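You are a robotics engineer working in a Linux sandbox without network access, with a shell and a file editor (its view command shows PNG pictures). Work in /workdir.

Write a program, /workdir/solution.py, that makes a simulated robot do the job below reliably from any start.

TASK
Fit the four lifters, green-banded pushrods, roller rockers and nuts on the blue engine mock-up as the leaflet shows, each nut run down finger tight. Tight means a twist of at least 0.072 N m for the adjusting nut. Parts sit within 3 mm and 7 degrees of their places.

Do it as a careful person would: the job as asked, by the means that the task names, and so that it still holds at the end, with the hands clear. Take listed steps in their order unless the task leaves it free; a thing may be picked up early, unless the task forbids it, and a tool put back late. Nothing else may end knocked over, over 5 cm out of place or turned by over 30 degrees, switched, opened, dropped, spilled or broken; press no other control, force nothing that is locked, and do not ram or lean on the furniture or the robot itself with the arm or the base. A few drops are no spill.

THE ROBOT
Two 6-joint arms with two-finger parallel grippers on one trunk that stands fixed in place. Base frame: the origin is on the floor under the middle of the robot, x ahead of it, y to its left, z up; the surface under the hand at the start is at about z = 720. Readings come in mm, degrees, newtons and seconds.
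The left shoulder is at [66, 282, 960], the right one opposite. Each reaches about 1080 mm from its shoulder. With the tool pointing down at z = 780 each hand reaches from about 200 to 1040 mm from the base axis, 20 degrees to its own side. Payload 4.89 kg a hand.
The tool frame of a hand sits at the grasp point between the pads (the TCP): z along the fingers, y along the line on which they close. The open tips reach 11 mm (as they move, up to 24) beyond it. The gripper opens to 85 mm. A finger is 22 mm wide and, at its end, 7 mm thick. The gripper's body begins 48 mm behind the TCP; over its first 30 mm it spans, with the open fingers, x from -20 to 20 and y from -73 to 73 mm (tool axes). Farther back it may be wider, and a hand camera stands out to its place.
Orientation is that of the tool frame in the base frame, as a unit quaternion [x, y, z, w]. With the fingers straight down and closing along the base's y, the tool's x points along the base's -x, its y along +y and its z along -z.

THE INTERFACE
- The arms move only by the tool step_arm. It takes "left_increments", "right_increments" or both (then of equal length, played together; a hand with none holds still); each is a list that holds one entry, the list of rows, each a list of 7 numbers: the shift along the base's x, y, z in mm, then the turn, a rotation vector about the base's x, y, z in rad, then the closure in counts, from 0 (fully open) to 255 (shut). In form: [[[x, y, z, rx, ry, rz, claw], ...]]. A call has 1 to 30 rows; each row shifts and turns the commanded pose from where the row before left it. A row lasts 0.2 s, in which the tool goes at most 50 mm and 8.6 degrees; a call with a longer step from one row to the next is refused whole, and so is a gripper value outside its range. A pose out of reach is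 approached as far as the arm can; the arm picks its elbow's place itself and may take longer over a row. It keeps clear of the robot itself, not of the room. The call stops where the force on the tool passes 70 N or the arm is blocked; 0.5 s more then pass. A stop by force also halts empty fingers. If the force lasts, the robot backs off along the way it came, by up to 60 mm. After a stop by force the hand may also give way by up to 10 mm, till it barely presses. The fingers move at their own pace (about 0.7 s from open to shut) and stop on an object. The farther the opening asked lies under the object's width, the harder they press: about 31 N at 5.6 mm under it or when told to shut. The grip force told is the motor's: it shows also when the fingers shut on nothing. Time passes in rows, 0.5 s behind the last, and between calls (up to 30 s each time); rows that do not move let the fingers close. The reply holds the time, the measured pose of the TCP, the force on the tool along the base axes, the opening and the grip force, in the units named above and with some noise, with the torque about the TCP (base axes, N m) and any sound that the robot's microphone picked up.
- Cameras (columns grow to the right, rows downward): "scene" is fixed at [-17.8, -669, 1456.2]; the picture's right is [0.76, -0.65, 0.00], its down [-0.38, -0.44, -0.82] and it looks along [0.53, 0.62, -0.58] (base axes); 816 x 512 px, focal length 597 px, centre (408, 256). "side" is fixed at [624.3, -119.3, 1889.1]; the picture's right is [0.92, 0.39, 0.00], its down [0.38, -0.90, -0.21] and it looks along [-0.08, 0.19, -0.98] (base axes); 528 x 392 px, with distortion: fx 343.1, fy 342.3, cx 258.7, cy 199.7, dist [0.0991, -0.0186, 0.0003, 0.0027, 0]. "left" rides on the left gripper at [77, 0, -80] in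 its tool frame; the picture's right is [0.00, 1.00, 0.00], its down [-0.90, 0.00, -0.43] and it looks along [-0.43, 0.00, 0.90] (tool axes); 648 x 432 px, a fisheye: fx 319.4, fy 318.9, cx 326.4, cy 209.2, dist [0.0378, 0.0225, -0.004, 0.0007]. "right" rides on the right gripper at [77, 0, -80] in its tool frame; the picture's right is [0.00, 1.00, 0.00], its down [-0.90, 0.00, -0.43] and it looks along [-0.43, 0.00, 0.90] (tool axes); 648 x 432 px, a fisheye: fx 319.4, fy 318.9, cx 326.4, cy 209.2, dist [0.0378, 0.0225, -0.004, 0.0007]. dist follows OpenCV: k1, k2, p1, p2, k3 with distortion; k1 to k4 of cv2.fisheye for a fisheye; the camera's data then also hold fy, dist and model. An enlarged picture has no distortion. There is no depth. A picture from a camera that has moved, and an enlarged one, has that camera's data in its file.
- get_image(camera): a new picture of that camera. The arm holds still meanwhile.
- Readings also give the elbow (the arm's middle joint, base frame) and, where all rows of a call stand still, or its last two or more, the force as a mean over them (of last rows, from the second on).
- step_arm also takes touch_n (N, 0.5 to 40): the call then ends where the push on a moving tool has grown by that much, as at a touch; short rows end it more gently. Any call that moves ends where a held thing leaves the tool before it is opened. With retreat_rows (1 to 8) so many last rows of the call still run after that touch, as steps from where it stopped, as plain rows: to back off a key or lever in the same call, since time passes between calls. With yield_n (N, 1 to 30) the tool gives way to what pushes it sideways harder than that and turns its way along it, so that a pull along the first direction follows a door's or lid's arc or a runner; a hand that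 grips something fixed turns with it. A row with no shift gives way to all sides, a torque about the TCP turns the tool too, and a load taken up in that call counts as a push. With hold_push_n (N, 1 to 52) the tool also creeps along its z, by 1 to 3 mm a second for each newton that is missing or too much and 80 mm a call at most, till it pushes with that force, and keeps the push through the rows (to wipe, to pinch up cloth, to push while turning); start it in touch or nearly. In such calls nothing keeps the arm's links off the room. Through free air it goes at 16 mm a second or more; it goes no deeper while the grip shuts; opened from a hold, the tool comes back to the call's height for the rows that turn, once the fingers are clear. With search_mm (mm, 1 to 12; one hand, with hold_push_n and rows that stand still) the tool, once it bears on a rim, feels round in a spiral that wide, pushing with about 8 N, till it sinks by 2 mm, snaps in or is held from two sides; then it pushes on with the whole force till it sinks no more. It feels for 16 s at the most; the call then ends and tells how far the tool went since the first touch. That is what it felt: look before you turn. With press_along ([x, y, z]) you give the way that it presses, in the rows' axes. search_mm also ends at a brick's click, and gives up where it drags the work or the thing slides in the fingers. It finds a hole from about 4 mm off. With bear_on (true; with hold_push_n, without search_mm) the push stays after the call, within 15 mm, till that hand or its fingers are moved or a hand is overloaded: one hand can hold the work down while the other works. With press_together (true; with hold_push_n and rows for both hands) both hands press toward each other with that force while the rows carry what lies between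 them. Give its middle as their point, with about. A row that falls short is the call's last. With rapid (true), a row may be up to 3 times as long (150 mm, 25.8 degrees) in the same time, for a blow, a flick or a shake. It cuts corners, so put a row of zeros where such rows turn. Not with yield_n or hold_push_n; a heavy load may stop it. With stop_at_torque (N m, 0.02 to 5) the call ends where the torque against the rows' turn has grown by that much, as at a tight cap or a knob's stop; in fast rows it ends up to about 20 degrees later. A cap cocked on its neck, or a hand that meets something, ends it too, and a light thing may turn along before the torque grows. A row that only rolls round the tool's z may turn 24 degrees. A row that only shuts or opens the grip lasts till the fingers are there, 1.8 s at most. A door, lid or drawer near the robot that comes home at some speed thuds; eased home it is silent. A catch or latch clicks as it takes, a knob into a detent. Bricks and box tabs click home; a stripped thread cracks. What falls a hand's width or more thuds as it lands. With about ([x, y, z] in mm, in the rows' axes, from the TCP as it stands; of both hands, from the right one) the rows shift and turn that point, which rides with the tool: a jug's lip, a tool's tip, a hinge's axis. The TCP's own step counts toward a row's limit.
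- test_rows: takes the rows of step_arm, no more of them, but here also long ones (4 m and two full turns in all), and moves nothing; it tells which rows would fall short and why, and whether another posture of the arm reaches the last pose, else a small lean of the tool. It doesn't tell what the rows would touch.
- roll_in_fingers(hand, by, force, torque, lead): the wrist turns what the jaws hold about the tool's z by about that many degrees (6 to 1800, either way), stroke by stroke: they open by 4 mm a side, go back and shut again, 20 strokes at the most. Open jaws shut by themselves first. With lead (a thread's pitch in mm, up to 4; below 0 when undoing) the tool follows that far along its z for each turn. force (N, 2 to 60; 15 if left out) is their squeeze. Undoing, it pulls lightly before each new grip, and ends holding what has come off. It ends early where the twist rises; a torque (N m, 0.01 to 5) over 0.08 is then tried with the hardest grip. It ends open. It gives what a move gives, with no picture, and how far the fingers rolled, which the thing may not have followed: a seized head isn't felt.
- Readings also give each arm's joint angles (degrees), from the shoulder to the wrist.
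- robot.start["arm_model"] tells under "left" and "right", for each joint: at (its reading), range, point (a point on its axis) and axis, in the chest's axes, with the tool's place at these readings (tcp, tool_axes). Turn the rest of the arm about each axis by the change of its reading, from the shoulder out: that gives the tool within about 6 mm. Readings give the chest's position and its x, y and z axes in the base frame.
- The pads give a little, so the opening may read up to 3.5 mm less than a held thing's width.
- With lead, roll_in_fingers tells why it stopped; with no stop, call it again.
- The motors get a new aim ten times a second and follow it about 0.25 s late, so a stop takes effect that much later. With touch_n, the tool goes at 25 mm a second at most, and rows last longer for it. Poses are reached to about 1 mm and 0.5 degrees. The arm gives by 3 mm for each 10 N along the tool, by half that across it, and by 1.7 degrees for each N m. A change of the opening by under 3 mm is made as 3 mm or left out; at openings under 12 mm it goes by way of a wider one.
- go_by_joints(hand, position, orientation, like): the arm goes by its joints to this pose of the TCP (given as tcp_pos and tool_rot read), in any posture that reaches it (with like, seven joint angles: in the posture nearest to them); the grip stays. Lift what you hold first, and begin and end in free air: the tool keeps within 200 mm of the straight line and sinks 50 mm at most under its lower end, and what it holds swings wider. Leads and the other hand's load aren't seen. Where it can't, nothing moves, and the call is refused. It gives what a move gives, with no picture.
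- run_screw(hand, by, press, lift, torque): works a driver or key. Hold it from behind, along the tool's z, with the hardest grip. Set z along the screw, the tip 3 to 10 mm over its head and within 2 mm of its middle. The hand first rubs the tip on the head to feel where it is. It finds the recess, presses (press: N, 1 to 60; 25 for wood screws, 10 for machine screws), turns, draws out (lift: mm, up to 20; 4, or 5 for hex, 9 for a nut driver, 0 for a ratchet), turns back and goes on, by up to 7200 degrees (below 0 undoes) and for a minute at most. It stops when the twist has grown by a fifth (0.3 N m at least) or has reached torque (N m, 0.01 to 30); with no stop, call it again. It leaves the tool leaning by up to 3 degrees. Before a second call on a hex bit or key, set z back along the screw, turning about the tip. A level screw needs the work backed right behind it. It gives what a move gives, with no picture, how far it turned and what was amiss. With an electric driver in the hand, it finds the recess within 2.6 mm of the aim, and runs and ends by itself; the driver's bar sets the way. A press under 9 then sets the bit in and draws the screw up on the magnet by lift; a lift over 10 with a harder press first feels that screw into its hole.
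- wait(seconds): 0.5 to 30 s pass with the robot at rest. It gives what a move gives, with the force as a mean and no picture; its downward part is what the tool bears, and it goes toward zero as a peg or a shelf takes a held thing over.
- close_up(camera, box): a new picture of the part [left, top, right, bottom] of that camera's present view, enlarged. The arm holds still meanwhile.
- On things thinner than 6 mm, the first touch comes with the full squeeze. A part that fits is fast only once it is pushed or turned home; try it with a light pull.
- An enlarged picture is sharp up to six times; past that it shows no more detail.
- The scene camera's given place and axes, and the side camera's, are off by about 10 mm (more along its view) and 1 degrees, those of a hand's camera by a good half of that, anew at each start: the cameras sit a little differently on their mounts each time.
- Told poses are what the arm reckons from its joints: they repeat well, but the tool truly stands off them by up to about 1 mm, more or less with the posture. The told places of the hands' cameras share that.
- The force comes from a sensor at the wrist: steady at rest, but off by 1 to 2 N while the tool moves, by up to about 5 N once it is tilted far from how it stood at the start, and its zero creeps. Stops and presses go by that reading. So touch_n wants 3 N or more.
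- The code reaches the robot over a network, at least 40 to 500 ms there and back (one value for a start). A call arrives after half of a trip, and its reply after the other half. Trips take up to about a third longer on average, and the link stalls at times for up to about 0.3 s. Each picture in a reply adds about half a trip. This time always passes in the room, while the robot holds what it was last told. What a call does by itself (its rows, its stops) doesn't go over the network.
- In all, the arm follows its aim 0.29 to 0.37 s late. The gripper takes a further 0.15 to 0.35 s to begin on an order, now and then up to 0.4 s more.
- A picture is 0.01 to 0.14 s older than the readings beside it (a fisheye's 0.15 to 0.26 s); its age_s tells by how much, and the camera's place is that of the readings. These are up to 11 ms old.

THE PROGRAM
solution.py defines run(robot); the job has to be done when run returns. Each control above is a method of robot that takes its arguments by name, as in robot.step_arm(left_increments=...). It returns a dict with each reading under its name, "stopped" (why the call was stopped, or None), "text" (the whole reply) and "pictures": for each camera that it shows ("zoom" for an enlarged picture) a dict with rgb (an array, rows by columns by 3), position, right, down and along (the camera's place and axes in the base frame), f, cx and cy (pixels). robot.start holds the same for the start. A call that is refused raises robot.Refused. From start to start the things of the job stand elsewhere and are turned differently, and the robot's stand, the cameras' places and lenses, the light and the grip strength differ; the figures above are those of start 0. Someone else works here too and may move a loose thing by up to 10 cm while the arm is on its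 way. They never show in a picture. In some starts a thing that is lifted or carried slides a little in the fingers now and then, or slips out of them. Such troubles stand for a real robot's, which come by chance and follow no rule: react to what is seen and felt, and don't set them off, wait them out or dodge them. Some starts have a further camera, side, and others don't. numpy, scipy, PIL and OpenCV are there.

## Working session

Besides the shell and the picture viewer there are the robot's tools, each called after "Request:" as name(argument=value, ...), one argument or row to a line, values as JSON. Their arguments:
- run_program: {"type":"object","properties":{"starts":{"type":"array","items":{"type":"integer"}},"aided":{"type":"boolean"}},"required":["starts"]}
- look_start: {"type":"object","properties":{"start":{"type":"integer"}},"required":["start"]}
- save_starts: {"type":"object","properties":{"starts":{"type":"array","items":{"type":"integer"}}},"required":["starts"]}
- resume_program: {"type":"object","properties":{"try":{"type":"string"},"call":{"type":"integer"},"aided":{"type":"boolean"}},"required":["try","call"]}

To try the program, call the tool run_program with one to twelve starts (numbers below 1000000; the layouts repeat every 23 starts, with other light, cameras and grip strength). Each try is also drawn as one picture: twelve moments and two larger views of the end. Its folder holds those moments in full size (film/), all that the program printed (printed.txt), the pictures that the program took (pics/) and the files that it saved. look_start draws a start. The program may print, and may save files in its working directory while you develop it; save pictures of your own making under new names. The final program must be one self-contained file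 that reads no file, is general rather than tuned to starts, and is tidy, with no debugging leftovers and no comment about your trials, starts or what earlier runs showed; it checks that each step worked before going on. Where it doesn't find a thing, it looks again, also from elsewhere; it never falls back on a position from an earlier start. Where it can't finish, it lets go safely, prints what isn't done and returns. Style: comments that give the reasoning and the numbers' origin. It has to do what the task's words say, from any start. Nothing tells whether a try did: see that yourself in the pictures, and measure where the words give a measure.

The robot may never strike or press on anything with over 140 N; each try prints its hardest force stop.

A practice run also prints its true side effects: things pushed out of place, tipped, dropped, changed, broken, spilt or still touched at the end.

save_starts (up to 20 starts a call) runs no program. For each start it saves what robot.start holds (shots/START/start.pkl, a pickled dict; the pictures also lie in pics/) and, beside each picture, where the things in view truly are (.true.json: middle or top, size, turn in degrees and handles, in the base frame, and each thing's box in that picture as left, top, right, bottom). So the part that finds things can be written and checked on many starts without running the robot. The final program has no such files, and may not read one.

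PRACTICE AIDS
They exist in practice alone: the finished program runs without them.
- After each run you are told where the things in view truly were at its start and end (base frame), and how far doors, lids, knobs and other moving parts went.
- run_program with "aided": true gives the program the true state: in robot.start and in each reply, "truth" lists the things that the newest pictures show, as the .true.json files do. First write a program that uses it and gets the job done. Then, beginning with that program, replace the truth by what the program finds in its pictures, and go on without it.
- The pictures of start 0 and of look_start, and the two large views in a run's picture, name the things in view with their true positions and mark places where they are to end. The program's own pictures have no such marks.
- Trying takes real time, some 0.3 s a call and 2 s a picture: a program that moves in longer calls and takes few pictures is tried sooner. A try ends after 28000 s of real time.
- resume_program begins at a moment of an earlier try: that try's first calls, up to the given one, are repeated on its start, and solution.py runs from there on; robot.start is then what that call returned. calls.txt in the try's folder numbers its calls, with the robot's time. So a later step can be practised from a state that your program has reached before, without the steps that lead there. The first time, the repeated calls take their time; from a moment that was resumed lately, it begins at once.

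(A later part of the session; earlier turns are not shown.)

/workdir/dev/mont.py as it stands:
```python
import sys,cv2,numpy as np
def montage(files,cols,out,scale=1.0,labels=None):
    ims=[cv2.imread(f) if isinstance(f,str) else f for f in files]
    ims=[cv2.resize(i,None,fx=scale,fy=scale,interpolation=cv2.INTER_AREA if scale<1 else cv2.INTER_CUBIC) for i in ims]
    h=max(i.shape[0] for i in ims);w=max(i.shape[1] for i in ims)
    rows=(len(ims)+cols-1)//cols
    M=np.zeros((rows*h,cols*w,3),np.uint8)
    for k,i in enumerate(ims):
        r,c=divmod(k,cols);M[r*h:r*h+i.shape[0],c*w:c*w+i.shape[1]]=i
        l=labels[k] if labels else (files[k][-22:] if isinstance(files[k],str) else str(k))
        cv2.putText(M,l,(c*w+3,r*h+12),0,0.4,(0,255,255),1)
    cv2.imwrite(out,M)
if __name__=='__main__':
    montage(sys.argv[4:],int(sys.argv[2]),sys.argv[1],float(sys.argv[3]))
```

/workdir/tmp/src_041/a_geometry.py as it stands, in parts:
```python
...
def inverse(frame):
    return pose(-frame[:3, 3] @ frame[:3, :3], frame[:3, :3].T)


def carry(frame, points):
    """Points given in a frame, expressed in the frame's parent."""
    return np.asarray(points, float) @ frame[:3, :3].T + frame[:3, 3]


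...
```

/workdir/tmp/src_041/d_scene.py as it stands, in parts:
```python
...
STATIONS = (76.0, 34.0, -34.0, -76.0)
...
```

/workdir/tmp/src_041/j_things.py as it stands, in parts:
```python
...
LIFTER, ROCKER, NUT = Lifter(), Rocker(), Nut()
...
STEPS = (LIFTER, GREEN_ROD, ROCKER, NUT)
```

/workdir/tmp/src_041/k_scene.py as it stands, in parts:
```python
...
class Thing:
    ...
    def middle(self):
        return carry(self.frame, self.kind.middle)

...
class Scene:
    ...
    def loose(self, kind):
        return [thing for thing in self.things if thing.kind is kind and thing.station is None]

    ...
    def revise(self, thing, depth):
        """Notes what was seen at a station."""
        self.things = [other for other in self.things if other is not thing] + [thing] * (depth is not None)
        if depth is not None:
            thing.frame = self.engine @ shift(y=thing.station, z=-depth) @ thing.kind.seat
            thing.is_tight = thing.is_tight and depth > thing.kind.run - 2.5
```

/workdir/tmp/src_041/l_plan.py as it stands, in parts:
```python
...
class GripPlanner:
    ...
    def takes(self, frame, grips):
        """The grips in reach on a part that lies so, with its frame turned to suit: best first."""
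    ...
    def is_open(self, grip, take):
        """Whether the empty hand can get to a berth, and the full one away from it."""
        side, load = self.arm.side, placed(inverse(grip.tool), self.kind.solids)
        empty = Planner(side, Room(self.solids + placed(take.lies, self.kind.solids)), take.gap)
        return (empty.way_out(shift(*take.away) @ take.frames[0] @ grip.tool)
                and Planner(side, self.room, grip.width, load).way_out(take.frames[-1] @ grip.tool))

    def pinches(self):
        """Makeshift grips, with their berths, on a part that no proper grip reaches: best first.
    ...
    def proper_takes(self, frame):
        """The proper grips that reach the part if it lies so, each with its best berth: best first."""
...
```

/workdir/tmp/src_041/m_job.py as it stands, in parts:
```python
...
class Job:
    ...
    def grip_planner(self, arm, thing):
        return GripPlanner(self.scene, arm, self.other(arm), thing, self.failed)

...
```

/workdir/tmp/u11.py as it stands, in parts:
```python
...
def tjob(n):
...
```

View /workdir/runs/041_start693/film.png

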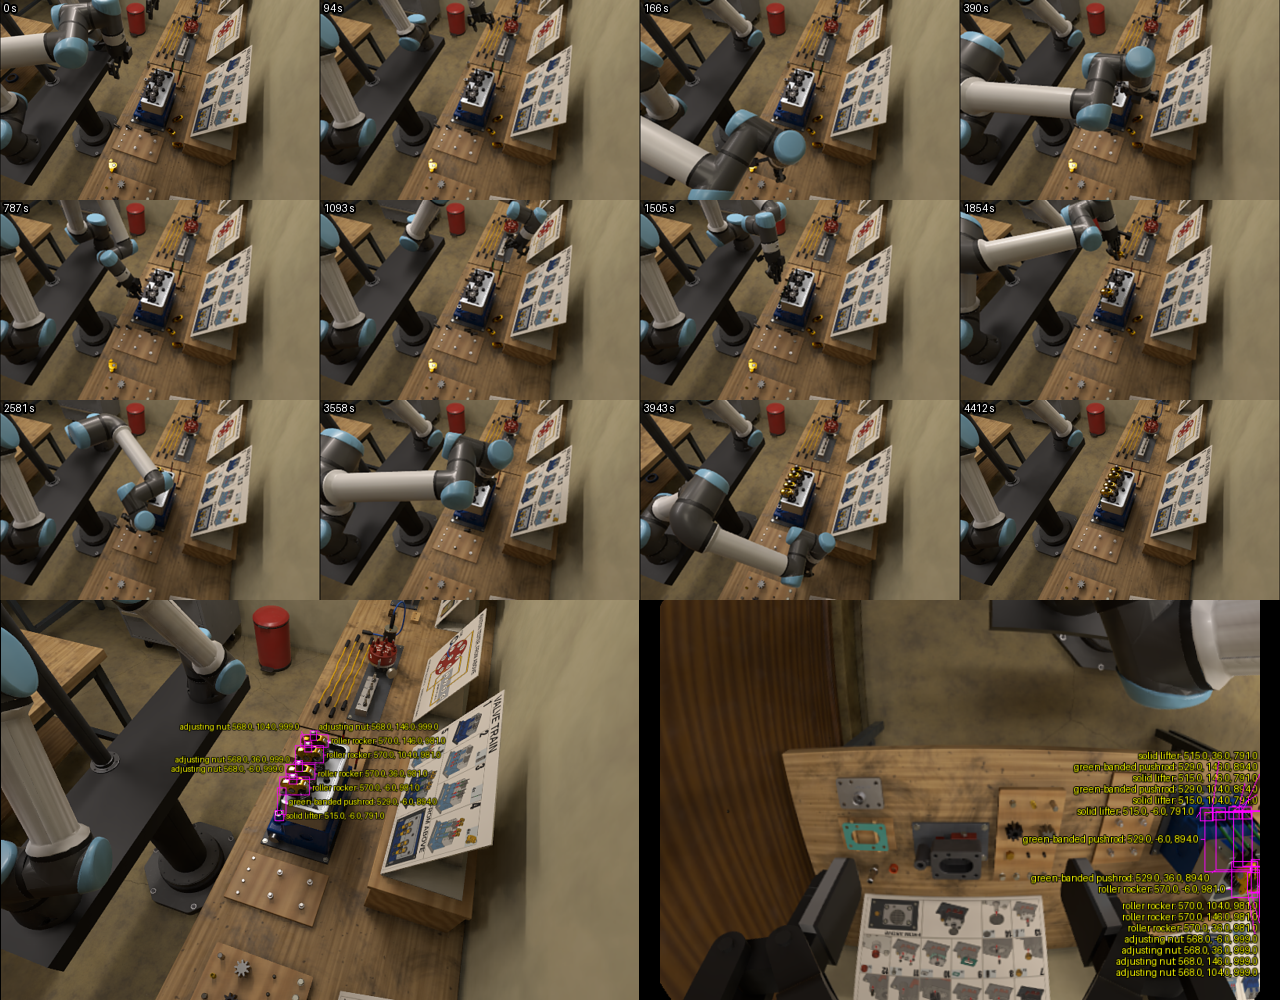

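```bash
cd /workdir; cat tmp/x2_a.txt tmp/x2_b.txt | grep -E "X|--|R[^ ]*R[^ ]*R"; wc -l tmp/x2_a.txt tmp/x2_b.txt; ps aux | grep w14 | wc -l; df -h /workdir | tail -1; ls runs/041_start693; grep -il "leant" runs/041_*/*.txt
```

```text
n2 [184,-269]D [100,-363]D [114,-167]----P3.5r(170,-360)D [91,-140]----P5.5r(170,-360)D 
r3 [215,-202]D [-73,-416]-P0.0r(47,-255)D [-73,-416]-P1.0l(200,360)D [-73,-416]-----X 
n9 [-141,-84]D [20,-236]D [-75,-149]D [170,-286]-----X 
l7 [-107,-11]D [6,328]D [178,201]D [41,154]--Rl(80,370)!-P0.3l(210,370)D 
l13 [-140,319]D [15,144]D [-131,113]D [85,158]--Rr(90,-370)!D 
n8 [-156,3]D [183,-314]D [-115,-82]--P2.1l(140,350)D [-115,-82]D 
  32 tmp/x2_a.txt
  35 tmp/x2_b.txt
  67 total
1
/dev/vda        252G   13G   69G  16% /
calls.txt
film
film.png
pics
printed.txt
solution.py
```

```bash
cd /workdir && cat > tmp/x3.py <<'E'
__name__='x';exec(open('tmp/u11.py').read())
n=9;K=NUT
j=tjob(n);sc=j.scene;j.examine=lambda *a:0
print(os.path.exists('tmp/stock9.pkl'))
for k in STEPS[:3]:
    for x,y in zip(sc.loose(k),STATIONS): x.station=y;sc.revise(x,k.run)
t=max(sc.loose(K),key=lambda t:t.middle[0])
for x,y in zip([x for x in sc.loose(K) if x is not t],STATIONS): x.station=y;sc.revise(x,7)
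for u in sc.things:
    if u.station is None: print(u.kind.name,carry(inverse(sc.engine),u.middle).round(),u.middle.round(),u.frame[:3,2].round(2))
for a in j.arms:
    p=j.grip_planner(a,t)
    print(a.side,'takes',len(p.takes(t.frame,K.grips)),'proper',len(p.proper_takes(t.frame)))
    for r in range(3):
        print([ (round(b.cost,1),bool(p.is_open(g,b))) for g,b in p.pinches()][:6],flush=True)
E
OMP_NUM_THREADS=1 timeout 560 python -W ignore tmp/x3.py; head -c 1500 runs/041_start699/calls.txt
```

```text
True
pushrod stand [-12. 241.  30.] [526. 189. 750.] [0. 0. 1.]
peg board [ -17. -252.   10.] [ 871. -163.  730.] [-0. -0.  1.]
pump tray [  43. -494.   18.] [1084. -292.  738.] [-0.  0.  1.]
red-banded pushrod [ 90. 192.  94.] [632. 226. 814.] [0.01 0.03 1.  ]
red-banded pushrod [ 26. 241.  94.] [553. 215. 814.] [0.01 0.02 1.  ]
nut [ 170. -286.    8.] [1027.  -55.  728.] [-0.1  -0.99 -0.02]
left takes 2 proper 0
[]
[]
[]
right takes 234 proper 0
[(np.float64(2.2), False), (np.float64(2.5), False)]
[(np.float64(2.1), False), (np.float64(2.2), True), (np.float64(2.2), False), (np.float64(2.9), False), (np.float64(8.1), False)]
[(np.float64(2.2), True), (np.float64(2.3), False), (np.float64(2.9), False), (np.float64(6.2), False)]
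1 7.8 s step_arm
2 13.3 s step_arm
3 13.4 s close_up
4 15.6 s step_arm
5 15.8 s close_up
6 20.4 s step_arm
7 20.6 s close_up
8 25.3 s step_arm
9 25.5 s close_up
10 28.5 s step_arm
11 28.6 s close_up
12 32.3 s step_arm
13 32.4 s close_up
14 41.2 s step_arm
15 42.6 s step_arm
16 49.6 s step_arm
17 53.3 s step_arm
18 53.4 s close_up
19 56.8 s step_arm
20 57.0 s close_up
21 59.6 s step_arm
22 59.8 s close_up
23 65.2 s step_arm
24 65.4 s close_up
25 68.8 s step_arm
26 69.0 s close_up
27 72.8 s step_arm
28 73.0 s close_up
29 81.9 s step_arm
30 85.9 s step_arm
31 93.2 s step_arm
32 98.8 s step_arm
33 99.0 s close_up
34 104.7 s step_arm
35 104.9 s close_up
36 112.5 s step_arm
37 114.1 s step_arm
38 114.3 s close_up
39 119.8 s step_arm
40 120.0 s close_up
41 120.2 s close_up
42 124.7 s step_arm
43 124.8 s close_up
44 125.1 s close_up
45 128.8 s step_arm
46 129.0 s close_up
47 129.2 s close_up
48 129.5 s close_up
49 129.8 s close_up
50 133.8 s step_arm
51 133.9 s close_up
52 134.2 s close_up
53 134.5 s close_up
54 134.7 s close_up
55 138.5 s step_arm
56 138.7 s close_up
57 139.0 s close_up
58 146.1 s step_arm
59 149.5 s step_arm
60 156.5 s step_arm
61 158.3 s step_arm
62 158.5 s close_up
63 158.7 s close_up
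64 162.5 s step_arm
65 162.7 s close_up
66 162.9 s close_up
67 170.0 s step_arm
68 170.2 s close_up
69 170.4 s close_up
70 170.7 s close_up
71 170.9 s close_up
72 174.1 s step_arm
73 174.3 s close_up
74 174.6 s close_up
75 174.8 s close_up
76 175.1 s close_up
77 178.9 s step_arm
78 
```

Request:
run_program(
  starts=[692,694,695,696,700,701,704,705],
)

```text
start 692: the program ran to its end; ended at 3731 s after 1073 calls; force stops 0; side effects: none; picture: runs/042_start692/film.png
truly, at the start (base frame, mm): solid lifter middle [379.0, 148.0, 731.0], turned -94.0 degrees; green-banded pushrod middle [562.0, 324.0, 809.0], turned -90.0 degrees; roller rocker middle [416.0, -145.0, 741.0], turned 76.0 degrees; solid lifter middle [672.0, 214.0, 745.0], turned -145.0 degrees; green-banded pushrod middle [562.0, 228.0, 809.0], turned -90.0 degrees; roller rocker middle [597.0, -297.0, 751.0], turned 175.0 degrees; solid lifter middle [663.0, 272.0, 745.0], turned -156.0 degrees; green-banded pushrod middle [627.0, 324.0, 809.0], turned -90.0 degrees; roller rocker middle [701.0, 22.0, 739.0], turned 133.0 degrees; solid lifter middle [362.0, 312.0, 745.0], turned 13.0 degrees; green-banded pushrod middle [627.0, 276.0, 809.0], turned -90.0 degrees; roller rocker middle [369.0, -79.0, 739.0], turned 28.0 degrees; adjusting nut middle [702.0, -249.0, 728.0], turned -110.0 degrees; adjusting nut middle [609.0, -120.0, 736.0], turned -112.0 degrees; adjusting nut middle [618.0, -343.0, 728.0], turned -54.0 degrees; adjusting nut middle [632.0, -147.0, 728.0], turned -105.0 degrees
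truly, at the end (base frame, mm): solid lifter middle [465.0, -14.0, 791.0], turned 78.0 degrees; green-banded pushrod middle [479.0, -14.0, 894.0], turned -88.0 degrees; roller rocker middle [520.0, 54.0, 981.0], turned -180.0 degrees; solid lifter middle [465.0, -56.0, 791.0], turned 106.0 degrees; green-banded pushrod middle [479.0, 54.0, 894.0], turned -117.0 degrees; roller rocker middle [520.0, -14.0, 981.0], turned 179.0 degrees; solid lifter middle [465.0, 54.0, 791.0], turned 8.0 degrees; green-banded pushrod middle [479.0, 96.0, 894.0], turned -105.0 degrees; roller rocker middle [520.0, -56.0, 981.0], turned -180.0 degrees; solid lifter middle [465.0, 96.0, 791.0], turned -31.0 degrees; green-banded pushrod middle [479.0, -56.0, 894.0], turned -106.0 degrees; roller rocker middle [520.0, 96.0, 981.0], turned 179.0 degrees; adjusting nut middle [518.0, 96.0, 999.0], turned 48.0 degrees; adjusting nut middle [518.0, -14.0, 999.0], turned 97.0 degrees; adjusting nut middle [518.0, 54.0, 999.0], turned 51.0 degrees; adjusting nut middle [518.0, -56.0, 999.0], turned 83.0 degrees
Trying again, as the left hand stopped in a narrow place: stopped in row 12 (left hand): the held thing left the tool; the commanded pose is now the measured one.
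All sixteen parts are fitted, and the nuts are tight.

start 694: the program ran to its end; ended at 3592 s after 1082 calls; force stops 0; side effects: none; picture: runs/042_start694/film.png
truly, at the start (base frame, mm): solid lifter middle [516.0, 367.0, 745.0], turned -30.0 degrees; green-banded pushrod middle [596.0, 309.0, 809.0], turned -95.0 degrees; roller rocker middle [561.0, -366.0, 739.0], turned 167.0 degrees; solid lifter middle [716.0, 296.0, 745.0], turned -128.0 degrees; green-banded pushrod middle [588.0, 213.0, 809.0], turned -95.0 degrees; roller rocker middle [584.0, -250.0, 751.0], turned 173.0 degrees; solid lifter middle [370.0, 290.0, 745.0], turned -40.0 degrees; green-banded pushrod middle [661.0, 303.0, 809.0], turned -95.0 degrees; roller rocker middle [395.0, -115.0, 739.0], turned -73.0 degrees; solid lifter middle [377.0, 348.0, 745.0], turned -22.0 degrees; green-banded pushrod middle [657.0, 256.0, 809.0], turned -95.0 degrees; roller rocker middle [726.0, -289.0, 733.0], turned 41.0 degrees; adjusting nut middle [415.0, -49.0, 733.0], turned -96.0 degrees; adjusting nut middle [369.0, -225.0, 728.0], turned -124.0 degrees; adjusting nut middle [525.0, -299.0, 740.0], turned -143.0 degrees; adjusting nut middle [643.0, -352.0, 728.0], turned 87.0 degrees
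truly, at the end (base frame, mm): solid lifter middle [465.0, 96.0, 791.0], turned 38.0 degrees; green-banded pushrod middle [479.0, 54.0, 894.0], turned -105.0 degrees; roller rocker middle [520.0, -14.0, 981.0], turned 179.0 degrees; solid lifter middle [465.0, -14.0, 791.0], turned -7.0 degrees; green-banded pushrod middle [479.0, -14.0, 894.0], turned -165.0 degrees; roller rocker middle [520.0, 96.0, 981.0], turned 178.0 degrees; solid lifter middle [465.0, 54.0, 791.0], turned -91.0 degrees; green-banded pushrod middle [479.0, 96.0, 894.0], turned -103.0 degrees; roller rocker middle [520.0, -56.0, 981.0], turned 179.0 degrees; solid lifter middle [465.0, -56.0, 791.0], turned -51.0 degrees; green-banded pushrod middle [479.0, -56.0, 894.0], turned -105.0 degrees; roller rocker middle [520.0, 54.0, 981.0], turned 180.0 degrees; adjusting nut middle [518.0, 54.0, 999.0], turned 34.0 degrees; adjusting nut middle [518.0, -14.0, 999.0], turned 23.0 degrees; adjusting nut middle [518.0, -56.0, 999.0], turned 57.0 degrees; adjusting nut middle [518.0, 96.0, 999.0], turned 52.0 degrees
Trying again, as a rocker is no longer where it was seen.
The robot warns: left hand out of reach, approached as far as the arm can.
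Trying again, as the left arm had to back off.
All sixteen parts are fitted, and the nuts are tight.

start 695: the program ran to its end; ended at 3151 s after 935 calls; force stops 0; side effects: none; picture: runs/042_start695/film.png
truly, at the start (base frame, mm): solid lifter middle [447.0, -171.0, 745.0], turned -108.0 degrees; green-banded pushrod middle [608.0, 183.0, 809.0], turned -91.0 degrees; roller rocker middle [743.0, -314.0, 739.0], turned 46.0 degrees; solid lifter middle [575.0, 36.0, 745.0], turned -150.0 degrees; green-banded pushrod middle [606.0, 86.0, 809.0], turned -91.0 degrees; roller rocker middle [519.0, -355.0, 751.0], turned -81.0 degrees; solid lifter middle [726.0, 139.0, 745.0], turned 109.0 degrees; green-banded pushrod middle [673.0, 181.0, 809.0], turned -91.0 degrees; roller rocker middle [528.0, -293.0, 740.0], turned -16.0 degrees; solid lifter middle [458.0, 8.0, 745.0], turned -71.0 degrees; green-banded pushrod middle [672.0, 133.0, 809.0], turned -91.0 degrees; roller rocker middle [516.0, -517.0, 733.0], turned -180.0 degrees; adjusting nut middle [449.0, -239.0, 728.0], turned 52.0 degrees; adjusting nut middle [729.0, -205.0, 728.0], turned 171.0 degrees; adjusting nut middle [756.0, -386.0, 728.0], turned 157.0 degrees; adjusting nut middle [419.0, -465.0, 728.0], turned -146.0 degrees
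truly, at the end (base frame, mm): solid lifter middle [515.0, -96.0, 791.0], turned -47.0 degrees; green-banded pushrod middle [529.0, -206.0, 894.0], turned -105.0 degrees; roller rocker middle [570.0, -96.0, 981.0], turned 179.0 degrees; solid lifter middle [515.0, -206.0, 791.0], turned -167.0 degrees; green-banded pushrod middle [529.0, -164.0, 894.0], turned -120.0 degrees; roller rocker middle [570.0, -54.0, 981.0], turned 179.0 degrees; solid lifter middle [515.0, -164.0, 791.0], turned -132.0 degrees; green-banded pushrod middle [529.0, -54.0, 894.0], turned -120.0 degrees; roller rocker middle [570.0, -206.0, 981.0], turned 179.0 degrees; solid lifter middle [515.0, -54.0, 791.0], turned -12.0 degrees; green-banded pushrod middle [529.0, -96.0, 894.0], turned -104.0 degrees; roller rocker middle [570.0, -164.0, 981.0], turned 179.0 degrees; adjusting nut middle [568.0, -164.0, 999.0], turned 78.0 degrees; adjusting nut middle [568.0, -206.0, 999.0], turned 64.0 degrees; adjusting nut middle [568.0, -96.0, 999.0], turned 47.0 degrees; adjusting nut middle [568.0, -54.0, 999.0], turned -24.0 degrees
All sixteen parts are fitted, and the nuts are tight.

start 696: the program ran to its end; ended at 3264 s after 976 calls; force stops 0; side effects: none; picture: runs/042_start696/film.png
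truly, at the start (base frame, mm): solid lifter middle [769.0, 2.0, 745.0], turned 142.0 degrees; green-banded pushrod middle [612.0, 74.0, 809.0], turned -90.0 degrees; roller rocker middle [415.0, -356.0, 739.0], turned 74.0 degrees; solid lifter middle [729.0, -93.0, 745.0], turned 80.0 degrees; green-banded pushrod middle [612.0, -22.0, 809.0], turned -90.0 degrees; roller rocker middle [541.0, -482.0, 751.0], turned -6.0 degrees; solid lifter middle [598.0, -72.0, 745.0], turned -44.0 degrees; green-banded pushrod middle [677.0, 74.0, 809.0], turned -90.0 degrees; roller rocker middle [493.0, -390.0, 739.0], turned 141.0 degrees; solid lifter middle [424.0, 74.0, 745.0], turned -149.0 degrees; green-banded pushrod middle [677.0, 27.0, 809.0], turned -90.0 degrees; roller rocker middle [732.0, -593.0, 739.0], turned -173.0 degrees; adjusting nut middle [561.0, -583.0, 728.0], turned -37.0 degrees; adjusting nut middle [707.0, -379.0, 728.0], turned -22.0 degrees; adjusting nut middle [489.0, -597.0, 728.0], turned -35.0 degrees; adjusting nut middle [735.0, -492.0, 728.0], turned 109.0 degrees
truly, at the end (base frame, mm): solid lifter middle [515.0, -154.0, 791.0], turned -142.0 degrees; green-banded pushrod middle [529.0, -306.0, 894.0], turned -106.0 degrees; roller rocker middle [570.0, -264.0, 981.0], turned 180.0 degrees; solid lifter middle [515.0, -264.0, 791.0], turned 139.0 degrees; green-banded pushrod middle [529.0, -264.0, 894.0], turned -106.0 degrees; roller rocker middle [570.0, -196.0, 981.0], turned -179.0 degrees; solid lifter middle [515.0, -306.0, 791.0], turned -59.0 degrees; green-banded pushrod middle [529.0, -154.0, 894.0], turned -105.0 degrees; roller rocker middle [570.0, -306.0, 981.0], turned 180.0 degrees; solid lifter middle [515.0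, -196.0, 791.0], turned -135.0 degrees; green-banded pushrod middle [529.0, -196.0, 894.0], turned -107.0 degrees; roller rocker middle [570.0, -154.0, 981.0], turned 178.0 degrees; adjusting nut middle [568.0, -196.0, 999.0], turned 71.0 degrees; adjusting nut middle [568.0, -306.0, 999.0], turned -159.0 degrees; adjusting nut middle [568.0, -154.0, 999.0], turned 91.0 degrees; adjusting nut middle [568.0, -264.0, 999.0], turned 24.0 degrees
Trying again, as a peg board is no longer where it was seen.
All sixteen parts are fitted, and the nuts are tight.

start 700: the program ran to its end; ended at 4026 s after 1106 calls; force stops 0; side effects: none; picture: runs/042_start700/film.png
truly, at the start (base frame, mm): solid lifter middle [581.0, -76.0, 737.0], turned -35.0 degrees; green-banded pushrod middle [612.0, 74.0, 809.0], turned -90.0 degrees; roller rocker middle [758.0, -404.0, 739.0], turned 3.0 degrees; solid lifter middle [720.0, 59.0, 745.0], turned 22.0 degrees; green-banded pushrod middle [612.0, -22.0, 809.0], turned -90.0 degrees; roller rocker middle [633.0, -460.0, 755.0], turned -115.0 degrees; solid lifter middle [463.0, -77.0, 745.0], turned -19.0 degrees; green-banded pushrod middle [677.0, 74.0, 809.0], turned -90.0 degrees; roller rocker middle [737.0, -351.0, 733.0], turned 22.0 degrees; solid lifter middle [742.0, 14.0, 745.0], turned -101.0 degrees; green-banded pushrod middle [677.0, 27.0, 809.0], turned -90.0 degrees; roller rocker middle [451.0, -574.0, 739.0], turned -173.0 degrees; adjusting nut middle [418.0, -234.0, 728.0], turned -110.0 degrees; adjusting nut middle [652.0, -613.0, 728.0], turned 41.0 degrees; adjusting nut middle [759.0, -462.0, 728.0], turned 11.0 degrees; adjusting nut middle [703.0, -590.0, 728.0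], turned 9.0 degrees
truly, at the end (base frame, mm): solid lifter middle [515.0, -306.0, 791.0], turned 73.0 degrees; green-banded pushrod middle [529.0, -264.0, 894.0], turned -106.0 degrees; roller rocker middle [570.0, -306.0, 981.0], turned 179.0 degrees; solid lifter middle [515.0, -196.0, 791.0], turned 110.0 degrees; green-banded pushrod middle [529.0, -154.0, 894.0], turned -121.0 degrees; roller rocker middle [570.0, -154.0, 981.0], turned 180.0 degrees; solid lifter middle [515.0, -154.0, 791.0], turned -51.0 degrees; green-banded pushrod middle [529.0, -196.0, 894.0], turned -107.0 degrees; roller rocker middle [570.0, -264.0, 981.0], turned 180.0 degrees; solid lifter middle [515.0, -264.0, 791.0], turned -13.0 degrees; green-banded pushrod middle [529.0, -306.0, 894.0], turned -104.0 degrees; roller rocker middle [570.0, -196.0, 981.0], turned 179.0 degrees; adjusting nut middle [568.0, -154.0, 999.0], turned 25.0 degrees; adjusting nut middle [568.0, -264.0, 999.0], turned 29.0 degrees; adjusting nut middle [568.0, -306.0, 999.0], turned 3.0 degrees; adjusting nut middle [568.0, -196.0, 999.0], turned 68.0 degrees
Trying again, as a nut is no longer where it was seen.
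Trying again, as the right arm stopped on its way: stopped in row 11 (right hand): the held thing left the tool; the commanded pose is now the measured one.
All sixteen parts are fitted, and the nuts are tight.

start 701: the program ran to its end; ended at 5771 s after 1813 calls; force stops 0; side effects: none; picture: runs/042_start701/film.png
truly, at the start (base frame, mm): solid lifter middle [670.0, 397.0, 745.0], turned 129.0 degrees; green-banded pushrod middle [546.0, 439.0, 809.0], turned -89.0 degrees; roller rocker middle [423.0, -264.0, 739.0], turned 97.0 degrees; solid lifter middle [458.0, 281.0, 745.0], turned 51.0 degrees; green-banded pushrod middle [547.0, 343.0, 809.0], turned -89.0 degrees; roller rocker middle [634.0, -254.0, 739.0], turned 120.0 degrees; solid lifter middle [376.0, 181.0, 745.0], turned 178.0 degrees; green-banded pushrod middle [611.0, 440.0, 809.0], turned -89.0 degrees; roller rocker middle [732.0, 87.0, 739.0], turned -150.0 degrees; solid lifter middle [715.0, 201.0, 745.0], turned 76.0 degrees; green-banded pushrod middle [611.0, 392.0, 809.0], turned -89.0 degrees; roller rocker middle [709.0, -88.0, 739.0], turned 99.0 degrees; adjusting nut middle [379.0, 118.0, 728.0], turned 64.0 degrees; adjusting nut middle [425.0, -33.0, 728.0], turned -91.0 degrees; adjusting nut middle [464.0, -36.0, 738.0], turned -153.0 degrees; adjusting nut middle [396.0, -114.0, 737.0], turned -117.0 degrees
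truly, at the end (base frame, mm): solid lifter middle [465.0, 86.0, 791.0], turned -98.0 degrees; green-banded pushrod middle [479.0, 154.0, 894.0], turned -103.0 degrees; roller rocker middle [520.0, 154.0, 981.0], turned 179.0 degrees; solid lifter middle [465.0, 154.0, 791.0], turned 166.0 degrees; green-banded pushrod middle [479.0, 86.0, 894.0], turned -121.0 degrees; roller rocker middle [520.0, 196.0, 981.0], turned 178.0 degrees; solid lifter middle [465.0, 196.0, 791.0], turned 101.0 degrees; green-banded pushrod middle [480.0, 196.0, 894.0], turned -119.0 degrees; roller rocker middle [520.0, 44.0, 981.0], turned -179.0 degrees; solid lifter middle [465.0, 44.0, 791.0], turned 124.0 degrees; green-banded pushrod middle [480.0, 44.0, 894.0], turned -105.0 degrees; roller rocker middle [520.0, 86.0, 981.0], turned 179.0 degrees; adjusting nut middle [518.0, 196.0, 999.0], turned 83.0 degrees; adjusting nut middle [518.0, 86.0, 999.0], turned 119.0 degrees; adjusting nut middle [518.0, 154.0, 999.0], turned 91.0 degrees; adjusting nut middle [530.0, 42.0, 1008.0], turned 52.0 degrees
Trying again, as the left hand stopped in a narrow place: stopped in row 23 (left hand): the held thing left the tool; the commanded pose is now the measured one.
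Trying again, as the nut has slipped out of the fingers.
Trying again, as a nut is no longer where it was seen.
Trying again, as no nut is where one was seen.
Trying again, as no nut is where one was seen.
Trying again, as no nut is where one was seen.
Trying again, as no nut is where one was seen.
Trying again, as no nut is where one was seen.
Trying again, as no nut is where one was seen.
Trying again, as no nut is where one was seen.
Trying again, as no nut is where one was seen.
Trying again, as no nut is where one was seen.
Trying again, as no nut is where one was seen.
Trying again, as no nut is where one was seen.
Giving up, as it makes no more headway. Not done: 1 nut(s)

start 704: the program ran to its end; ended at 2980 s after 906 calls; force stops 0; side effects: none; picture: runs/042_start704/film.png
truly, at the start (base frame, mm): solid lifter middle [468.0, 237.0, 745.0], turned -152.0 degrees; green-banded pushrod middle [612.0, 374.0, 809.0], turned -90.0 degrees; roller rocker middle [725.0, -275.0, 739.0], turned -129.0 degrees; solid lifter middle [444.0, 122.0, 745.0], turned -55.0 degrees; green-banded pushrod middle [612.0, 278.0, 809.0], turned -90.0 degrees; roller rocker middle [755.0, -106.0, 739.0], turned -103.0 degrees; solid lifter middle [547.0, 417.0, 745.0], turned 27.0 degrees; green-banded pushrod middle [677.0, 374.0, 809.0], turned -90.0 degrees; roller rocker middle [490.0, -297.0, 739.0], turned 73.0 degrees; solid lifter middle [534.0, 238.0, 745.0], turned -143.0 degrees; green-banded pushrod middle [677.0, 326.0, 809.0], turned -90.0 degrees; roller rocker middle [717.0, -222.0, 741.0], turned -2.0 degrees; adjusting nut middle [673.0, -87.0, 728.0], turned 95.0 degrees; adjusting nut middle [428.0, -172.0, 728.0],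 turned 176.0 degrees; adjusting nut middle [449.0, -17.0, 728.0], turned -76.0 degrees; adjusting nut middle [412.0, -290.0, 728.0], turned 175.0 degrees
truly, at the end (base frame, mm): solid lifter middle [515.0, 36.0, 791.0], turned -60.0 degrees; green-banded pushrod middle [529.0, 36.0, 894.0], turned -106.0 degrees; roller rocker middle [570.0, -6.0, 981.0], turned -178.0 degrees; solid lifter middle [515.0, 104.0, 791.0], turned -86.0 degrees; green-banded pushrod middle [529.0, 104.0, 894.0], turned -106.0 degrees; roller rocker middle [570.0, 36.0, 981.0], turned 180.0 degrees; solid lifter middle [515.0, 146.0, 791.0], turned 102.0 degrees; green-banded pushrod middle [529.0, 146.0, 894.0], turned -105.0 degrees; roller rocker middle [570.0, 146.0, 981.0], turned -179.0 degrees; solid lifter middle [515.0, -6.0, 791.0], turned -128.0 degrees; green-banded pushrod middle [530.0, -5.0, 894.0], turned -105.0 degrees; roller rocker middle [570.0, 104.0, 981.0], turned 180.0 degrees; adjusting nut middle [568.0, -6.0, 999.0], turned -96.0 degrees; adjusting nut middle [568.0, 36.0, 999.0], turned 175.0 degrees; adjusting nut middle [568.0, 146.0, 999.0], turned 38.0 degrees; adjusting nut middle [568.0, 104.0, 999.0], turned 33.0 degrees
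All sixteen parts are fitted, and the nuts are tight.

start 705: the program ran to its end; ended at 3194 s after 962 calls; force stops 0; side effects: none; picture: runs/042_start705/film.png
truly, at the start (base frame, mm): solid lifter middle [681.0, 160.0, 745.0], turned -67.0 degrees; green-banded pushrod middle [662.0, 124.0, 809.0], turned -90.0 degrees; roller rocker middle [461.0, -460.0, 733.0], turned 23.0 degrees; solid lifter middle [640.0, 168.0, 745.0], turned -4.0 degrees; green-banded pushrod middle [662.0, 28.0, 809.0], turned -90.0 degrees; roller rocker middle [758.0, -396.0, 755.0], turned 14.0 degrees; solid lifter middle [543.0, 164.0, 745.0], turned 44.0 degrees; green-banded pushrod middle [727.0, 124.0, 809.0], turned -90.0 degrees; roller rocker middle [582.0, -557.0, 733.0], turned -2.0 degrees; solid lifter middle [778.0, 25.0, 745.0], turned 30.0 degrees; green-banded pushrod middle [727.0, 77.0, 809.0], turned -90.0 degrees; roller rocker middle [823.0, -521.0, 733.0], turned -86.0 degrees; adjusting nut middle [483.0, -410.0, 728.0], turned -148.0 degrees; adjusting nut middle [465.0, -149.0, 728.0], turned 58.0 degrees; adjusting nut middle [689.0, -332.0, 733.0], turned 51.0 degrees; adjusting nut middle [625.0, -358.0, 734.0], turned 121.0 degrees
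truly, at the end (base frame, mm): solid lifter middle [565.0, -214.0, 791.0], turned 39.0 degrees; green-banded pushrod middle [579.0, -255.0, 894.0], turned -167.0 degrees; roller rocker middle [620.0, -214.0, 981.0], turned 179.0 degrees; solid lifter middle [565.0, -146.0, 791.0], turned 13.0 degrees; green-banded pushrod middle [579.0, -214.0, 894.0], turned -120.0 degrees; roller rocker middle [620.0, -104.0, 981.0], turned 179.0 degrees; solid lifter middle [565.0, -104.0, 791.0], turned 106.0 degrees; green-banded pushrod middle [579.0, -104.0, 894.0], turned -120.0 degrees; roller rocker middle [620.0, -146.0, 981.0], turned 180.0 degrees; solid lifter middle [565.0, -256.0, 791.0], turned 133.0 degrees; green-banded pushrod middle [579.0, -145.0, 894.0], turned -88.0 degrees; roller rocker middle [620.0, -256.0, 981.0], turned 179.0 degrees; adjusting nut middle [618.0, -104.0, 999.0], turned -154.0 degrees; adjusting nut middle [618.0, -256.0, 999.0], turned 158.0 degrees; adjusting nut middle [618.0, -146.0, 999.0], turned 10.0 degrees; adjusting nut middle [618.0, -214.0, 999.0], turned 20.0 degrees
All sixteen parts are fitted, and the nuts are tight.
```

```bash
cd /workdir; ls runs/042_start701/pics | wc -l; ls runs/042_start701/pics | tail -5; ls runs/042_start701/film; awk '{print $4}' runs/042_start701/calls.txt | sort | uniq -c; grep -n roll_in runs/042_start701/calls.txt | tail -4; cat dev/dv.py
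```

```text
1534
996_zoom.png
998_zoom.json
998_zoom.png
999_zoom.json
999_zoom.png
00_0s.png
01_93s.png
02_233s.png
03_494s.png
04_1016s.png
05_1406s.png
06_1929s.png
07_2675s.png
08_3706s.png
09_4371s.png
10_5129s.png
11_5771s.png
    763 close_up
     12 roll_in_fingers
   1038 step_arm
1285:1285 4234.0 s roll_in_fingers
1286:1286 4296.7 s roll_in_fingers
1287:1287 4332.9 s roll_in_fingers
1288:1288 4345.4 s roll_in_fingers
import glob,pickle,sys,time,os,json
sys.path.insert(0,'/workdir/dev')
for _f in sorted(glob.glob(os.environ.get('SRC','/workdir/src')+'/*.py')): exec(compile(open(_f).read(),_f,'exec'))
from mont import montage
np.set_printoptions(precision=2,suppress=True,linewidth=170)
def load(f): return pickle.load(open(f,'rb'))
M0=pose((-6.21,0.52,11.98),spin(np.radians([-0.03,-0.98,0.1])))
def canvas(v,k=1,g=.7):
    return cv2.resize((255*(v.rgb[:,:,::-1]/255.)**g).astype(np.uint8),None,fx=k,fy=k,interpolation=cv2.INTER_CUBIC)
def line(im,v,a,b,col,k=1):
    P=np.linspace(a,b,30);P=P[(P-v.eye)@v.frame[:3,2]>30]
    if len(P)>1: cv2.polylines(im,[np.int32(np.clip((v.project(P)+.5)*k-.5,-9000,9000)*16)],False,col,1,cv2.LINE_AA,4)
def draw(im,v,solids,k=1,col=(0,255,0)):
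    for s in solids:
        c=s.corners()
        E=[(i,(i+1)%16) for i in range(16)]+[(16+i,16+(i+1)%16) for i in range(16)]+[(i,i+16) for i in range(0,16,4)] if s.is_round else [(i,i^b) for i in range(8) for b in(1,2,4) if i<i^b]
        for i,j in E: line(im,v,c[i],c[j],col,k)
    return im
def ray(v,u,w):
    if v.model=='fisheye':
        K=np.array([[v.focal[0],0,v.centre[0]],[0,v.focal[1],v.centre[1]],[0,0,1]])
        d=unit(np.r_[cv2.fisheye.undistortPoints(np.array([[[u,w]]],float),K,np.array(v.dist))[0,0],1])
    else: d=v.sights([u,w])
    return v.eye,v.frame[:3,:3]@d
def tri(rays):
    A=sum(np.eye(3)-np.outer(d,d) for o,d in rays); b=sum((np.eye(3)-np.outer(d,d))@o for o,d in rays)
    P=np.linalg.solve(A,b); return P,np.array([np.linalg.norm(np.cross(P-o,d)) for o,d in rays])
def plane(v,F,axes,ra,rb,c,res=.5,step=20,g=.7):
    a=np.arange(ra[0],ra[1],res);b=np.arange(rb[0],rb[1],res)
    P=np.zeros((len(b),len(a),3));P[...,axes[0]]=a[None];P[...,axes[1]]=b[:,None];P[...,3-sum(axes)]=c
    im=cv2.remap(canvas(v,1,g),v.project(carry(F,P)).astype(np.float32),None,cv2.INTER_CUBIC)
    if step:
        o=im.copy()
        for t in np.arange(np.ceil(ra[0]/step)*step,ra[1],step): u=int(round((t-ra[0])/res));cv2.line(o,(u,0),(u,9999),(0,255,0));cv2.putText(im,'%g'%t,(u-8,24),0,.35,(0,255,255));cv2.putText(o,'%g'%t,(u-8,24),0,.35,(0,255,255))
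        for t in np.arange(np.ceil(rb[0]/step)*step,rb[1],step): u=int(round((t-rb[0])/res));cv2.line(o,(0,u),(9999,u),(0,255,0));cv2.putText(im,'%g'%t,(0,u),0,.35,(0,255,255));cv2.putText(o,'%g'%t,(0,u),0,.35,(0,255,255))
        im=cv2.addWeighted(im,.75,o,.25,0)
    return im
def mkview(d):
    v=View.__new__(View);v.__dict__.update(d);v.fingers=[Solid(**f) for f in d['fingers']];v.cache={};return v
def data(n):
    f=sorted(glob.glob(f'runs/*_start{n}/data.pkl'))[0];D=load(f)
    D['views']=[(t,s,mkview(v),p) for t,s,v,p in D['views']]
    if os.path.exists(f'tmp/cal{n}.pkl'): D.update(load(f'tmp/cal{n}.pkl'))
    for t,s,v,p in D['views']: v.frame=v.told@D['mounts'][s]
    return D
def sel(D,tags=('survey','engine'),side=None): return [v for t,s,v,p in D['views'] if t in tags and side in(None,s)]
DBG=[];NS=[1,2,3,4,5,6,7,8,9,10,12,13,15,17,18,20]
def overlay(im,v,shape,F,k=1,blockers=()):
    off,ac,d,m,sh=shape.compare(v,F[None],blockers)
    for p,dd in zip(v.project(F[:3,3]+off[0][sh[0]]),d[0][sh[0]]):
        cv2.circle(im,tuple(np.int32(((p+.5)*k-.5)*16)),16,(0,255,0) if dd<.6 else (0,0,255),-1,cv2.LINE_AA,4)
    return im
def six(F): return np.r_[F[:3,3],np.degrees(Rotation.from_matrix(F[:3,:3]).as_rotvec())]
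def bundle(make,p,groups,tols=(1.2,.8,.6,.5,.4,.4),stiff=.3):
    """groups: [views, frame, blockers-fn]; refines parameters p (dict) and the frames."""
    keys=list(p)
    for tol in tols:
        S=make(p);dS=[make(p|{k:p[k]+.01}) for k in keys]
        dP=np.stack([(s.points-S.points)/.01 for s in dS],-1);dR=np.concatenate([(s.radii-S.radii)/.01 for s in dS],-1)
        A=np.eye(len(keys))*stiff*len(groups);b=np.zeros(len(keys));back=[];sc=[]
        for g in groups:
            V,F,B=g;L=[];J=[];W=[];M=[]
            for v in V:
                off,ac,d,m,sh=[a[0] for a in S.compare(v,F[None],B(F))]
                L.append(np.c_[ac,np.cross(off,ac)][sh]);J.append((np.einsum('ni,nik->nk',ac@F[:3,:3],dP)+dR)[sh]);W.append(np.exp(-(d[sh]/tol)**2/2));M.append(m[sh])
            L,J,W,M=map(np.concatenate,(L,J,W,M));sc.append(W.mean())
            H=np.linalg.inv(L.T@(L*W[:,None])+np.eye(6)*1e-2);C=L.T@(J*W[:,None]);r=L.T@(W*M)
            A+=J.T@(J*W[:,None])-C.T@H@C;b+=J.T@(W*M)-C.T@H@r;back.append((H,C,r))
        x=np.linalg.solve(A,b);p={k:p[k]+dx for k,dx in zip(keys,x)}
        for g,(H,C,r) in zip(groups,back):
            s=H@(r-C@x);g[1]=pose(g[1][:3,3]+s[:3],spin(s[3:])@g[1][:3,:3])
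        print(tol,np.mean(sc).round(3),end=' ')
    print({k:round(float(v),2) for k,v in p.items()});return p

View.scale=lambda self,p:self.focal[0]/max((p-self.eye)@self.frame[:3,2],1.)
def sdata(n):
    fs=sorted(glob.glob(f'runs/*_start{n}/survey.pkl'))
    if not fs:
        D=data(n);D['E']=D['T'];return D
    D=load(fs[-1]);D['views']=[(t,s,mkview(v),p) for t,s,v,p in D['views']];return D
KN={'solid lifter':LIFTER,'green-banded pushrod':GREEN_ROD,'roller rocker':ROCKER,'adjusting nut':NUT}
def report(sc,truth):
    o=[];used=set()
    for name,K in KN.items():
        s=K.name[:3]+':'
        for t in truth:
            if t['name']==name:
                c=[th for th in sc.things if th.kind is K and norm(th.middle-t['centre'])<15]
                if c:
                    used.add(id(c[0]));tl=angle(c[0].frame[:3,2],Z);dt=abs(tl-t['tilt'])
                    if K is GREEN_ROD: dt=min(dt,abs(180-tl-t['tilt']))
                    s+=f" {c[0].score*100:.0f}/{norm(c[0].middle-t['centre']):.0f}"+(f"!{dt:.0f}" if dt>12 else '')
                else: s+=f" MISS{carry(inverse(sc.engine),t['centre']).round().astype(int).tolist()}t{t['tilt']:.0f}".replace(', ',',')
        o.append(s)
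    for th in sc.things:
        if id(th) not in used:
            if isinstance(th.kind,Board) or th.kind is RED_ROD: o.append(f"{th.kind.name[:2]}{th.score*100:.0f}")
            else: o.append(f"FALSE-{th.kind.name[:3]}{th.score*100:.0f}{carry(inverse(sc.engine),th.middle).round().astype(int).tolist()}".replace(', ',','))
    return ' '.join(o)
KINDS={k.name:k for k in(LIFTER,GREEN_ROD,RED_ROD,ROCKER,NUT,STAND,PEG_BOARD,PUMP_TRAY)}
class Run:
    def __init__(s,name):
        s.dir=glob.glob(f'runs/{name}')[0];D=load(s.dir+'/ev.pkl');s.ev,s.vs=D['ev'],D['views']
        s.files=sorted(glob.glob(s.dir+'/pics/*zoom.png'),key=lambda f:int(os.path.basename(f).split('_')[0]))
    def view(s,i):
        v=View.__new__(View);v.__dict__.update(s.vs[i]);t,g=v.fingers;v.fingers=placed(t,hand_solids(g)[:10]);v.cache={};v.tool=t
        v.rgb=np.ascontiguousarray(cv2.imread(s.dir+f'/v{i}.jpg' if os.path.exists(s.dir+f'/v{i}.jpg') else s.files[i])[:,:,::-1]);return v
    def at(s,tag,p): return [e for e in s.ev if e['tag']==tag and e['pics']==p][0]
    def views(s,e): return [s.view(i) for i in range(e['pics']-e.get('n',1),e['pics'])]
    def job(s,e):
        r=Run.__new__(Run);r.start=load('shots/0/start.pkl');j=Job(r);j.scene=Scene(e['E'])
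        for k,f,sc,st in e['things']: t=Thing(KINDS[k],f,sc);t.station=st;j.scene.things.append(t)
        for a,(E,M,aim,gap) in zip(j.arms,e['arms']):
            a.engine,a.mount,a.aim=E,M,aim;q=posture(a.side,aim)
            a.reply=dict(a.reply,**{a.side+'_tcp_pos':aim[:3,3],a.side+'_tool_rot':Rotation.from_matrix(aim[:3,:3]).as_quat(),a.side+'_finger_gap':gap,a.side+'_joint angles':np.insert(q if q is not None else np.zeros(6),2,0)})
        return j
def crop(im,v,P,half,k=2,size=400):
    u,w=np.int32(v.project(P)*k);r=int(v.scale(P)*k*half);im=cv2.copyMakeBorder(im,900,900,900,900,0);return cv2.resize(im[900+w-r:900+w+r,900+u-r:900+u+r],(size,size),interpolation=cv2.INTER_AREA)
def rawviews(name,a=0,b=10**9,M=M0):
    out=[]
    for f in sorted(glob.glob(f'runs/{name}/pics/*zoom.json'),key=lambda f:int(os.path.basename(f).split('_')[0])):
        n=int(os.path.basename(f).split('_')[0])
        if a<=n<=b:
            v=View(dict(json.load(open(f)),rgb=cv2.imread(f[:-4]+'png')[:,:,::-1]),M);v.n=n;out.append(v)
    return out
def rawrun(name,E,b=10**9):
    """calibrated views of a run without the hook"""
    V=rawviews(name,0,b,np.eye(4))
    for v in V:
        v.tool=v.told@inverse(HAND_CAMERA);v.fingers=placed(v.tool,hand_solids(85)[:10])
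    f=f'tmp/rawcal_{name}.pkl'
    if not os.path.exists(f):
        C=[]
        for g in (V[:6],V[6:12]):
            S=[(v,engine_in(v,E)) for v in g];C.append(calibrate([s for s in S if s[1] is not None]))
        pickle.dump(C,open(f,'wb'))
    C=load(f);first='left' if E[1,3]>0 else 'right'
    for v in V:
        side='left' if carry(inverse(E),v.eye)[1]>0 else 'right';v.frame=v.told@C[side!=first][0];v.cache={}
    return V,between(C[0][1],C[1][1],.5)
```

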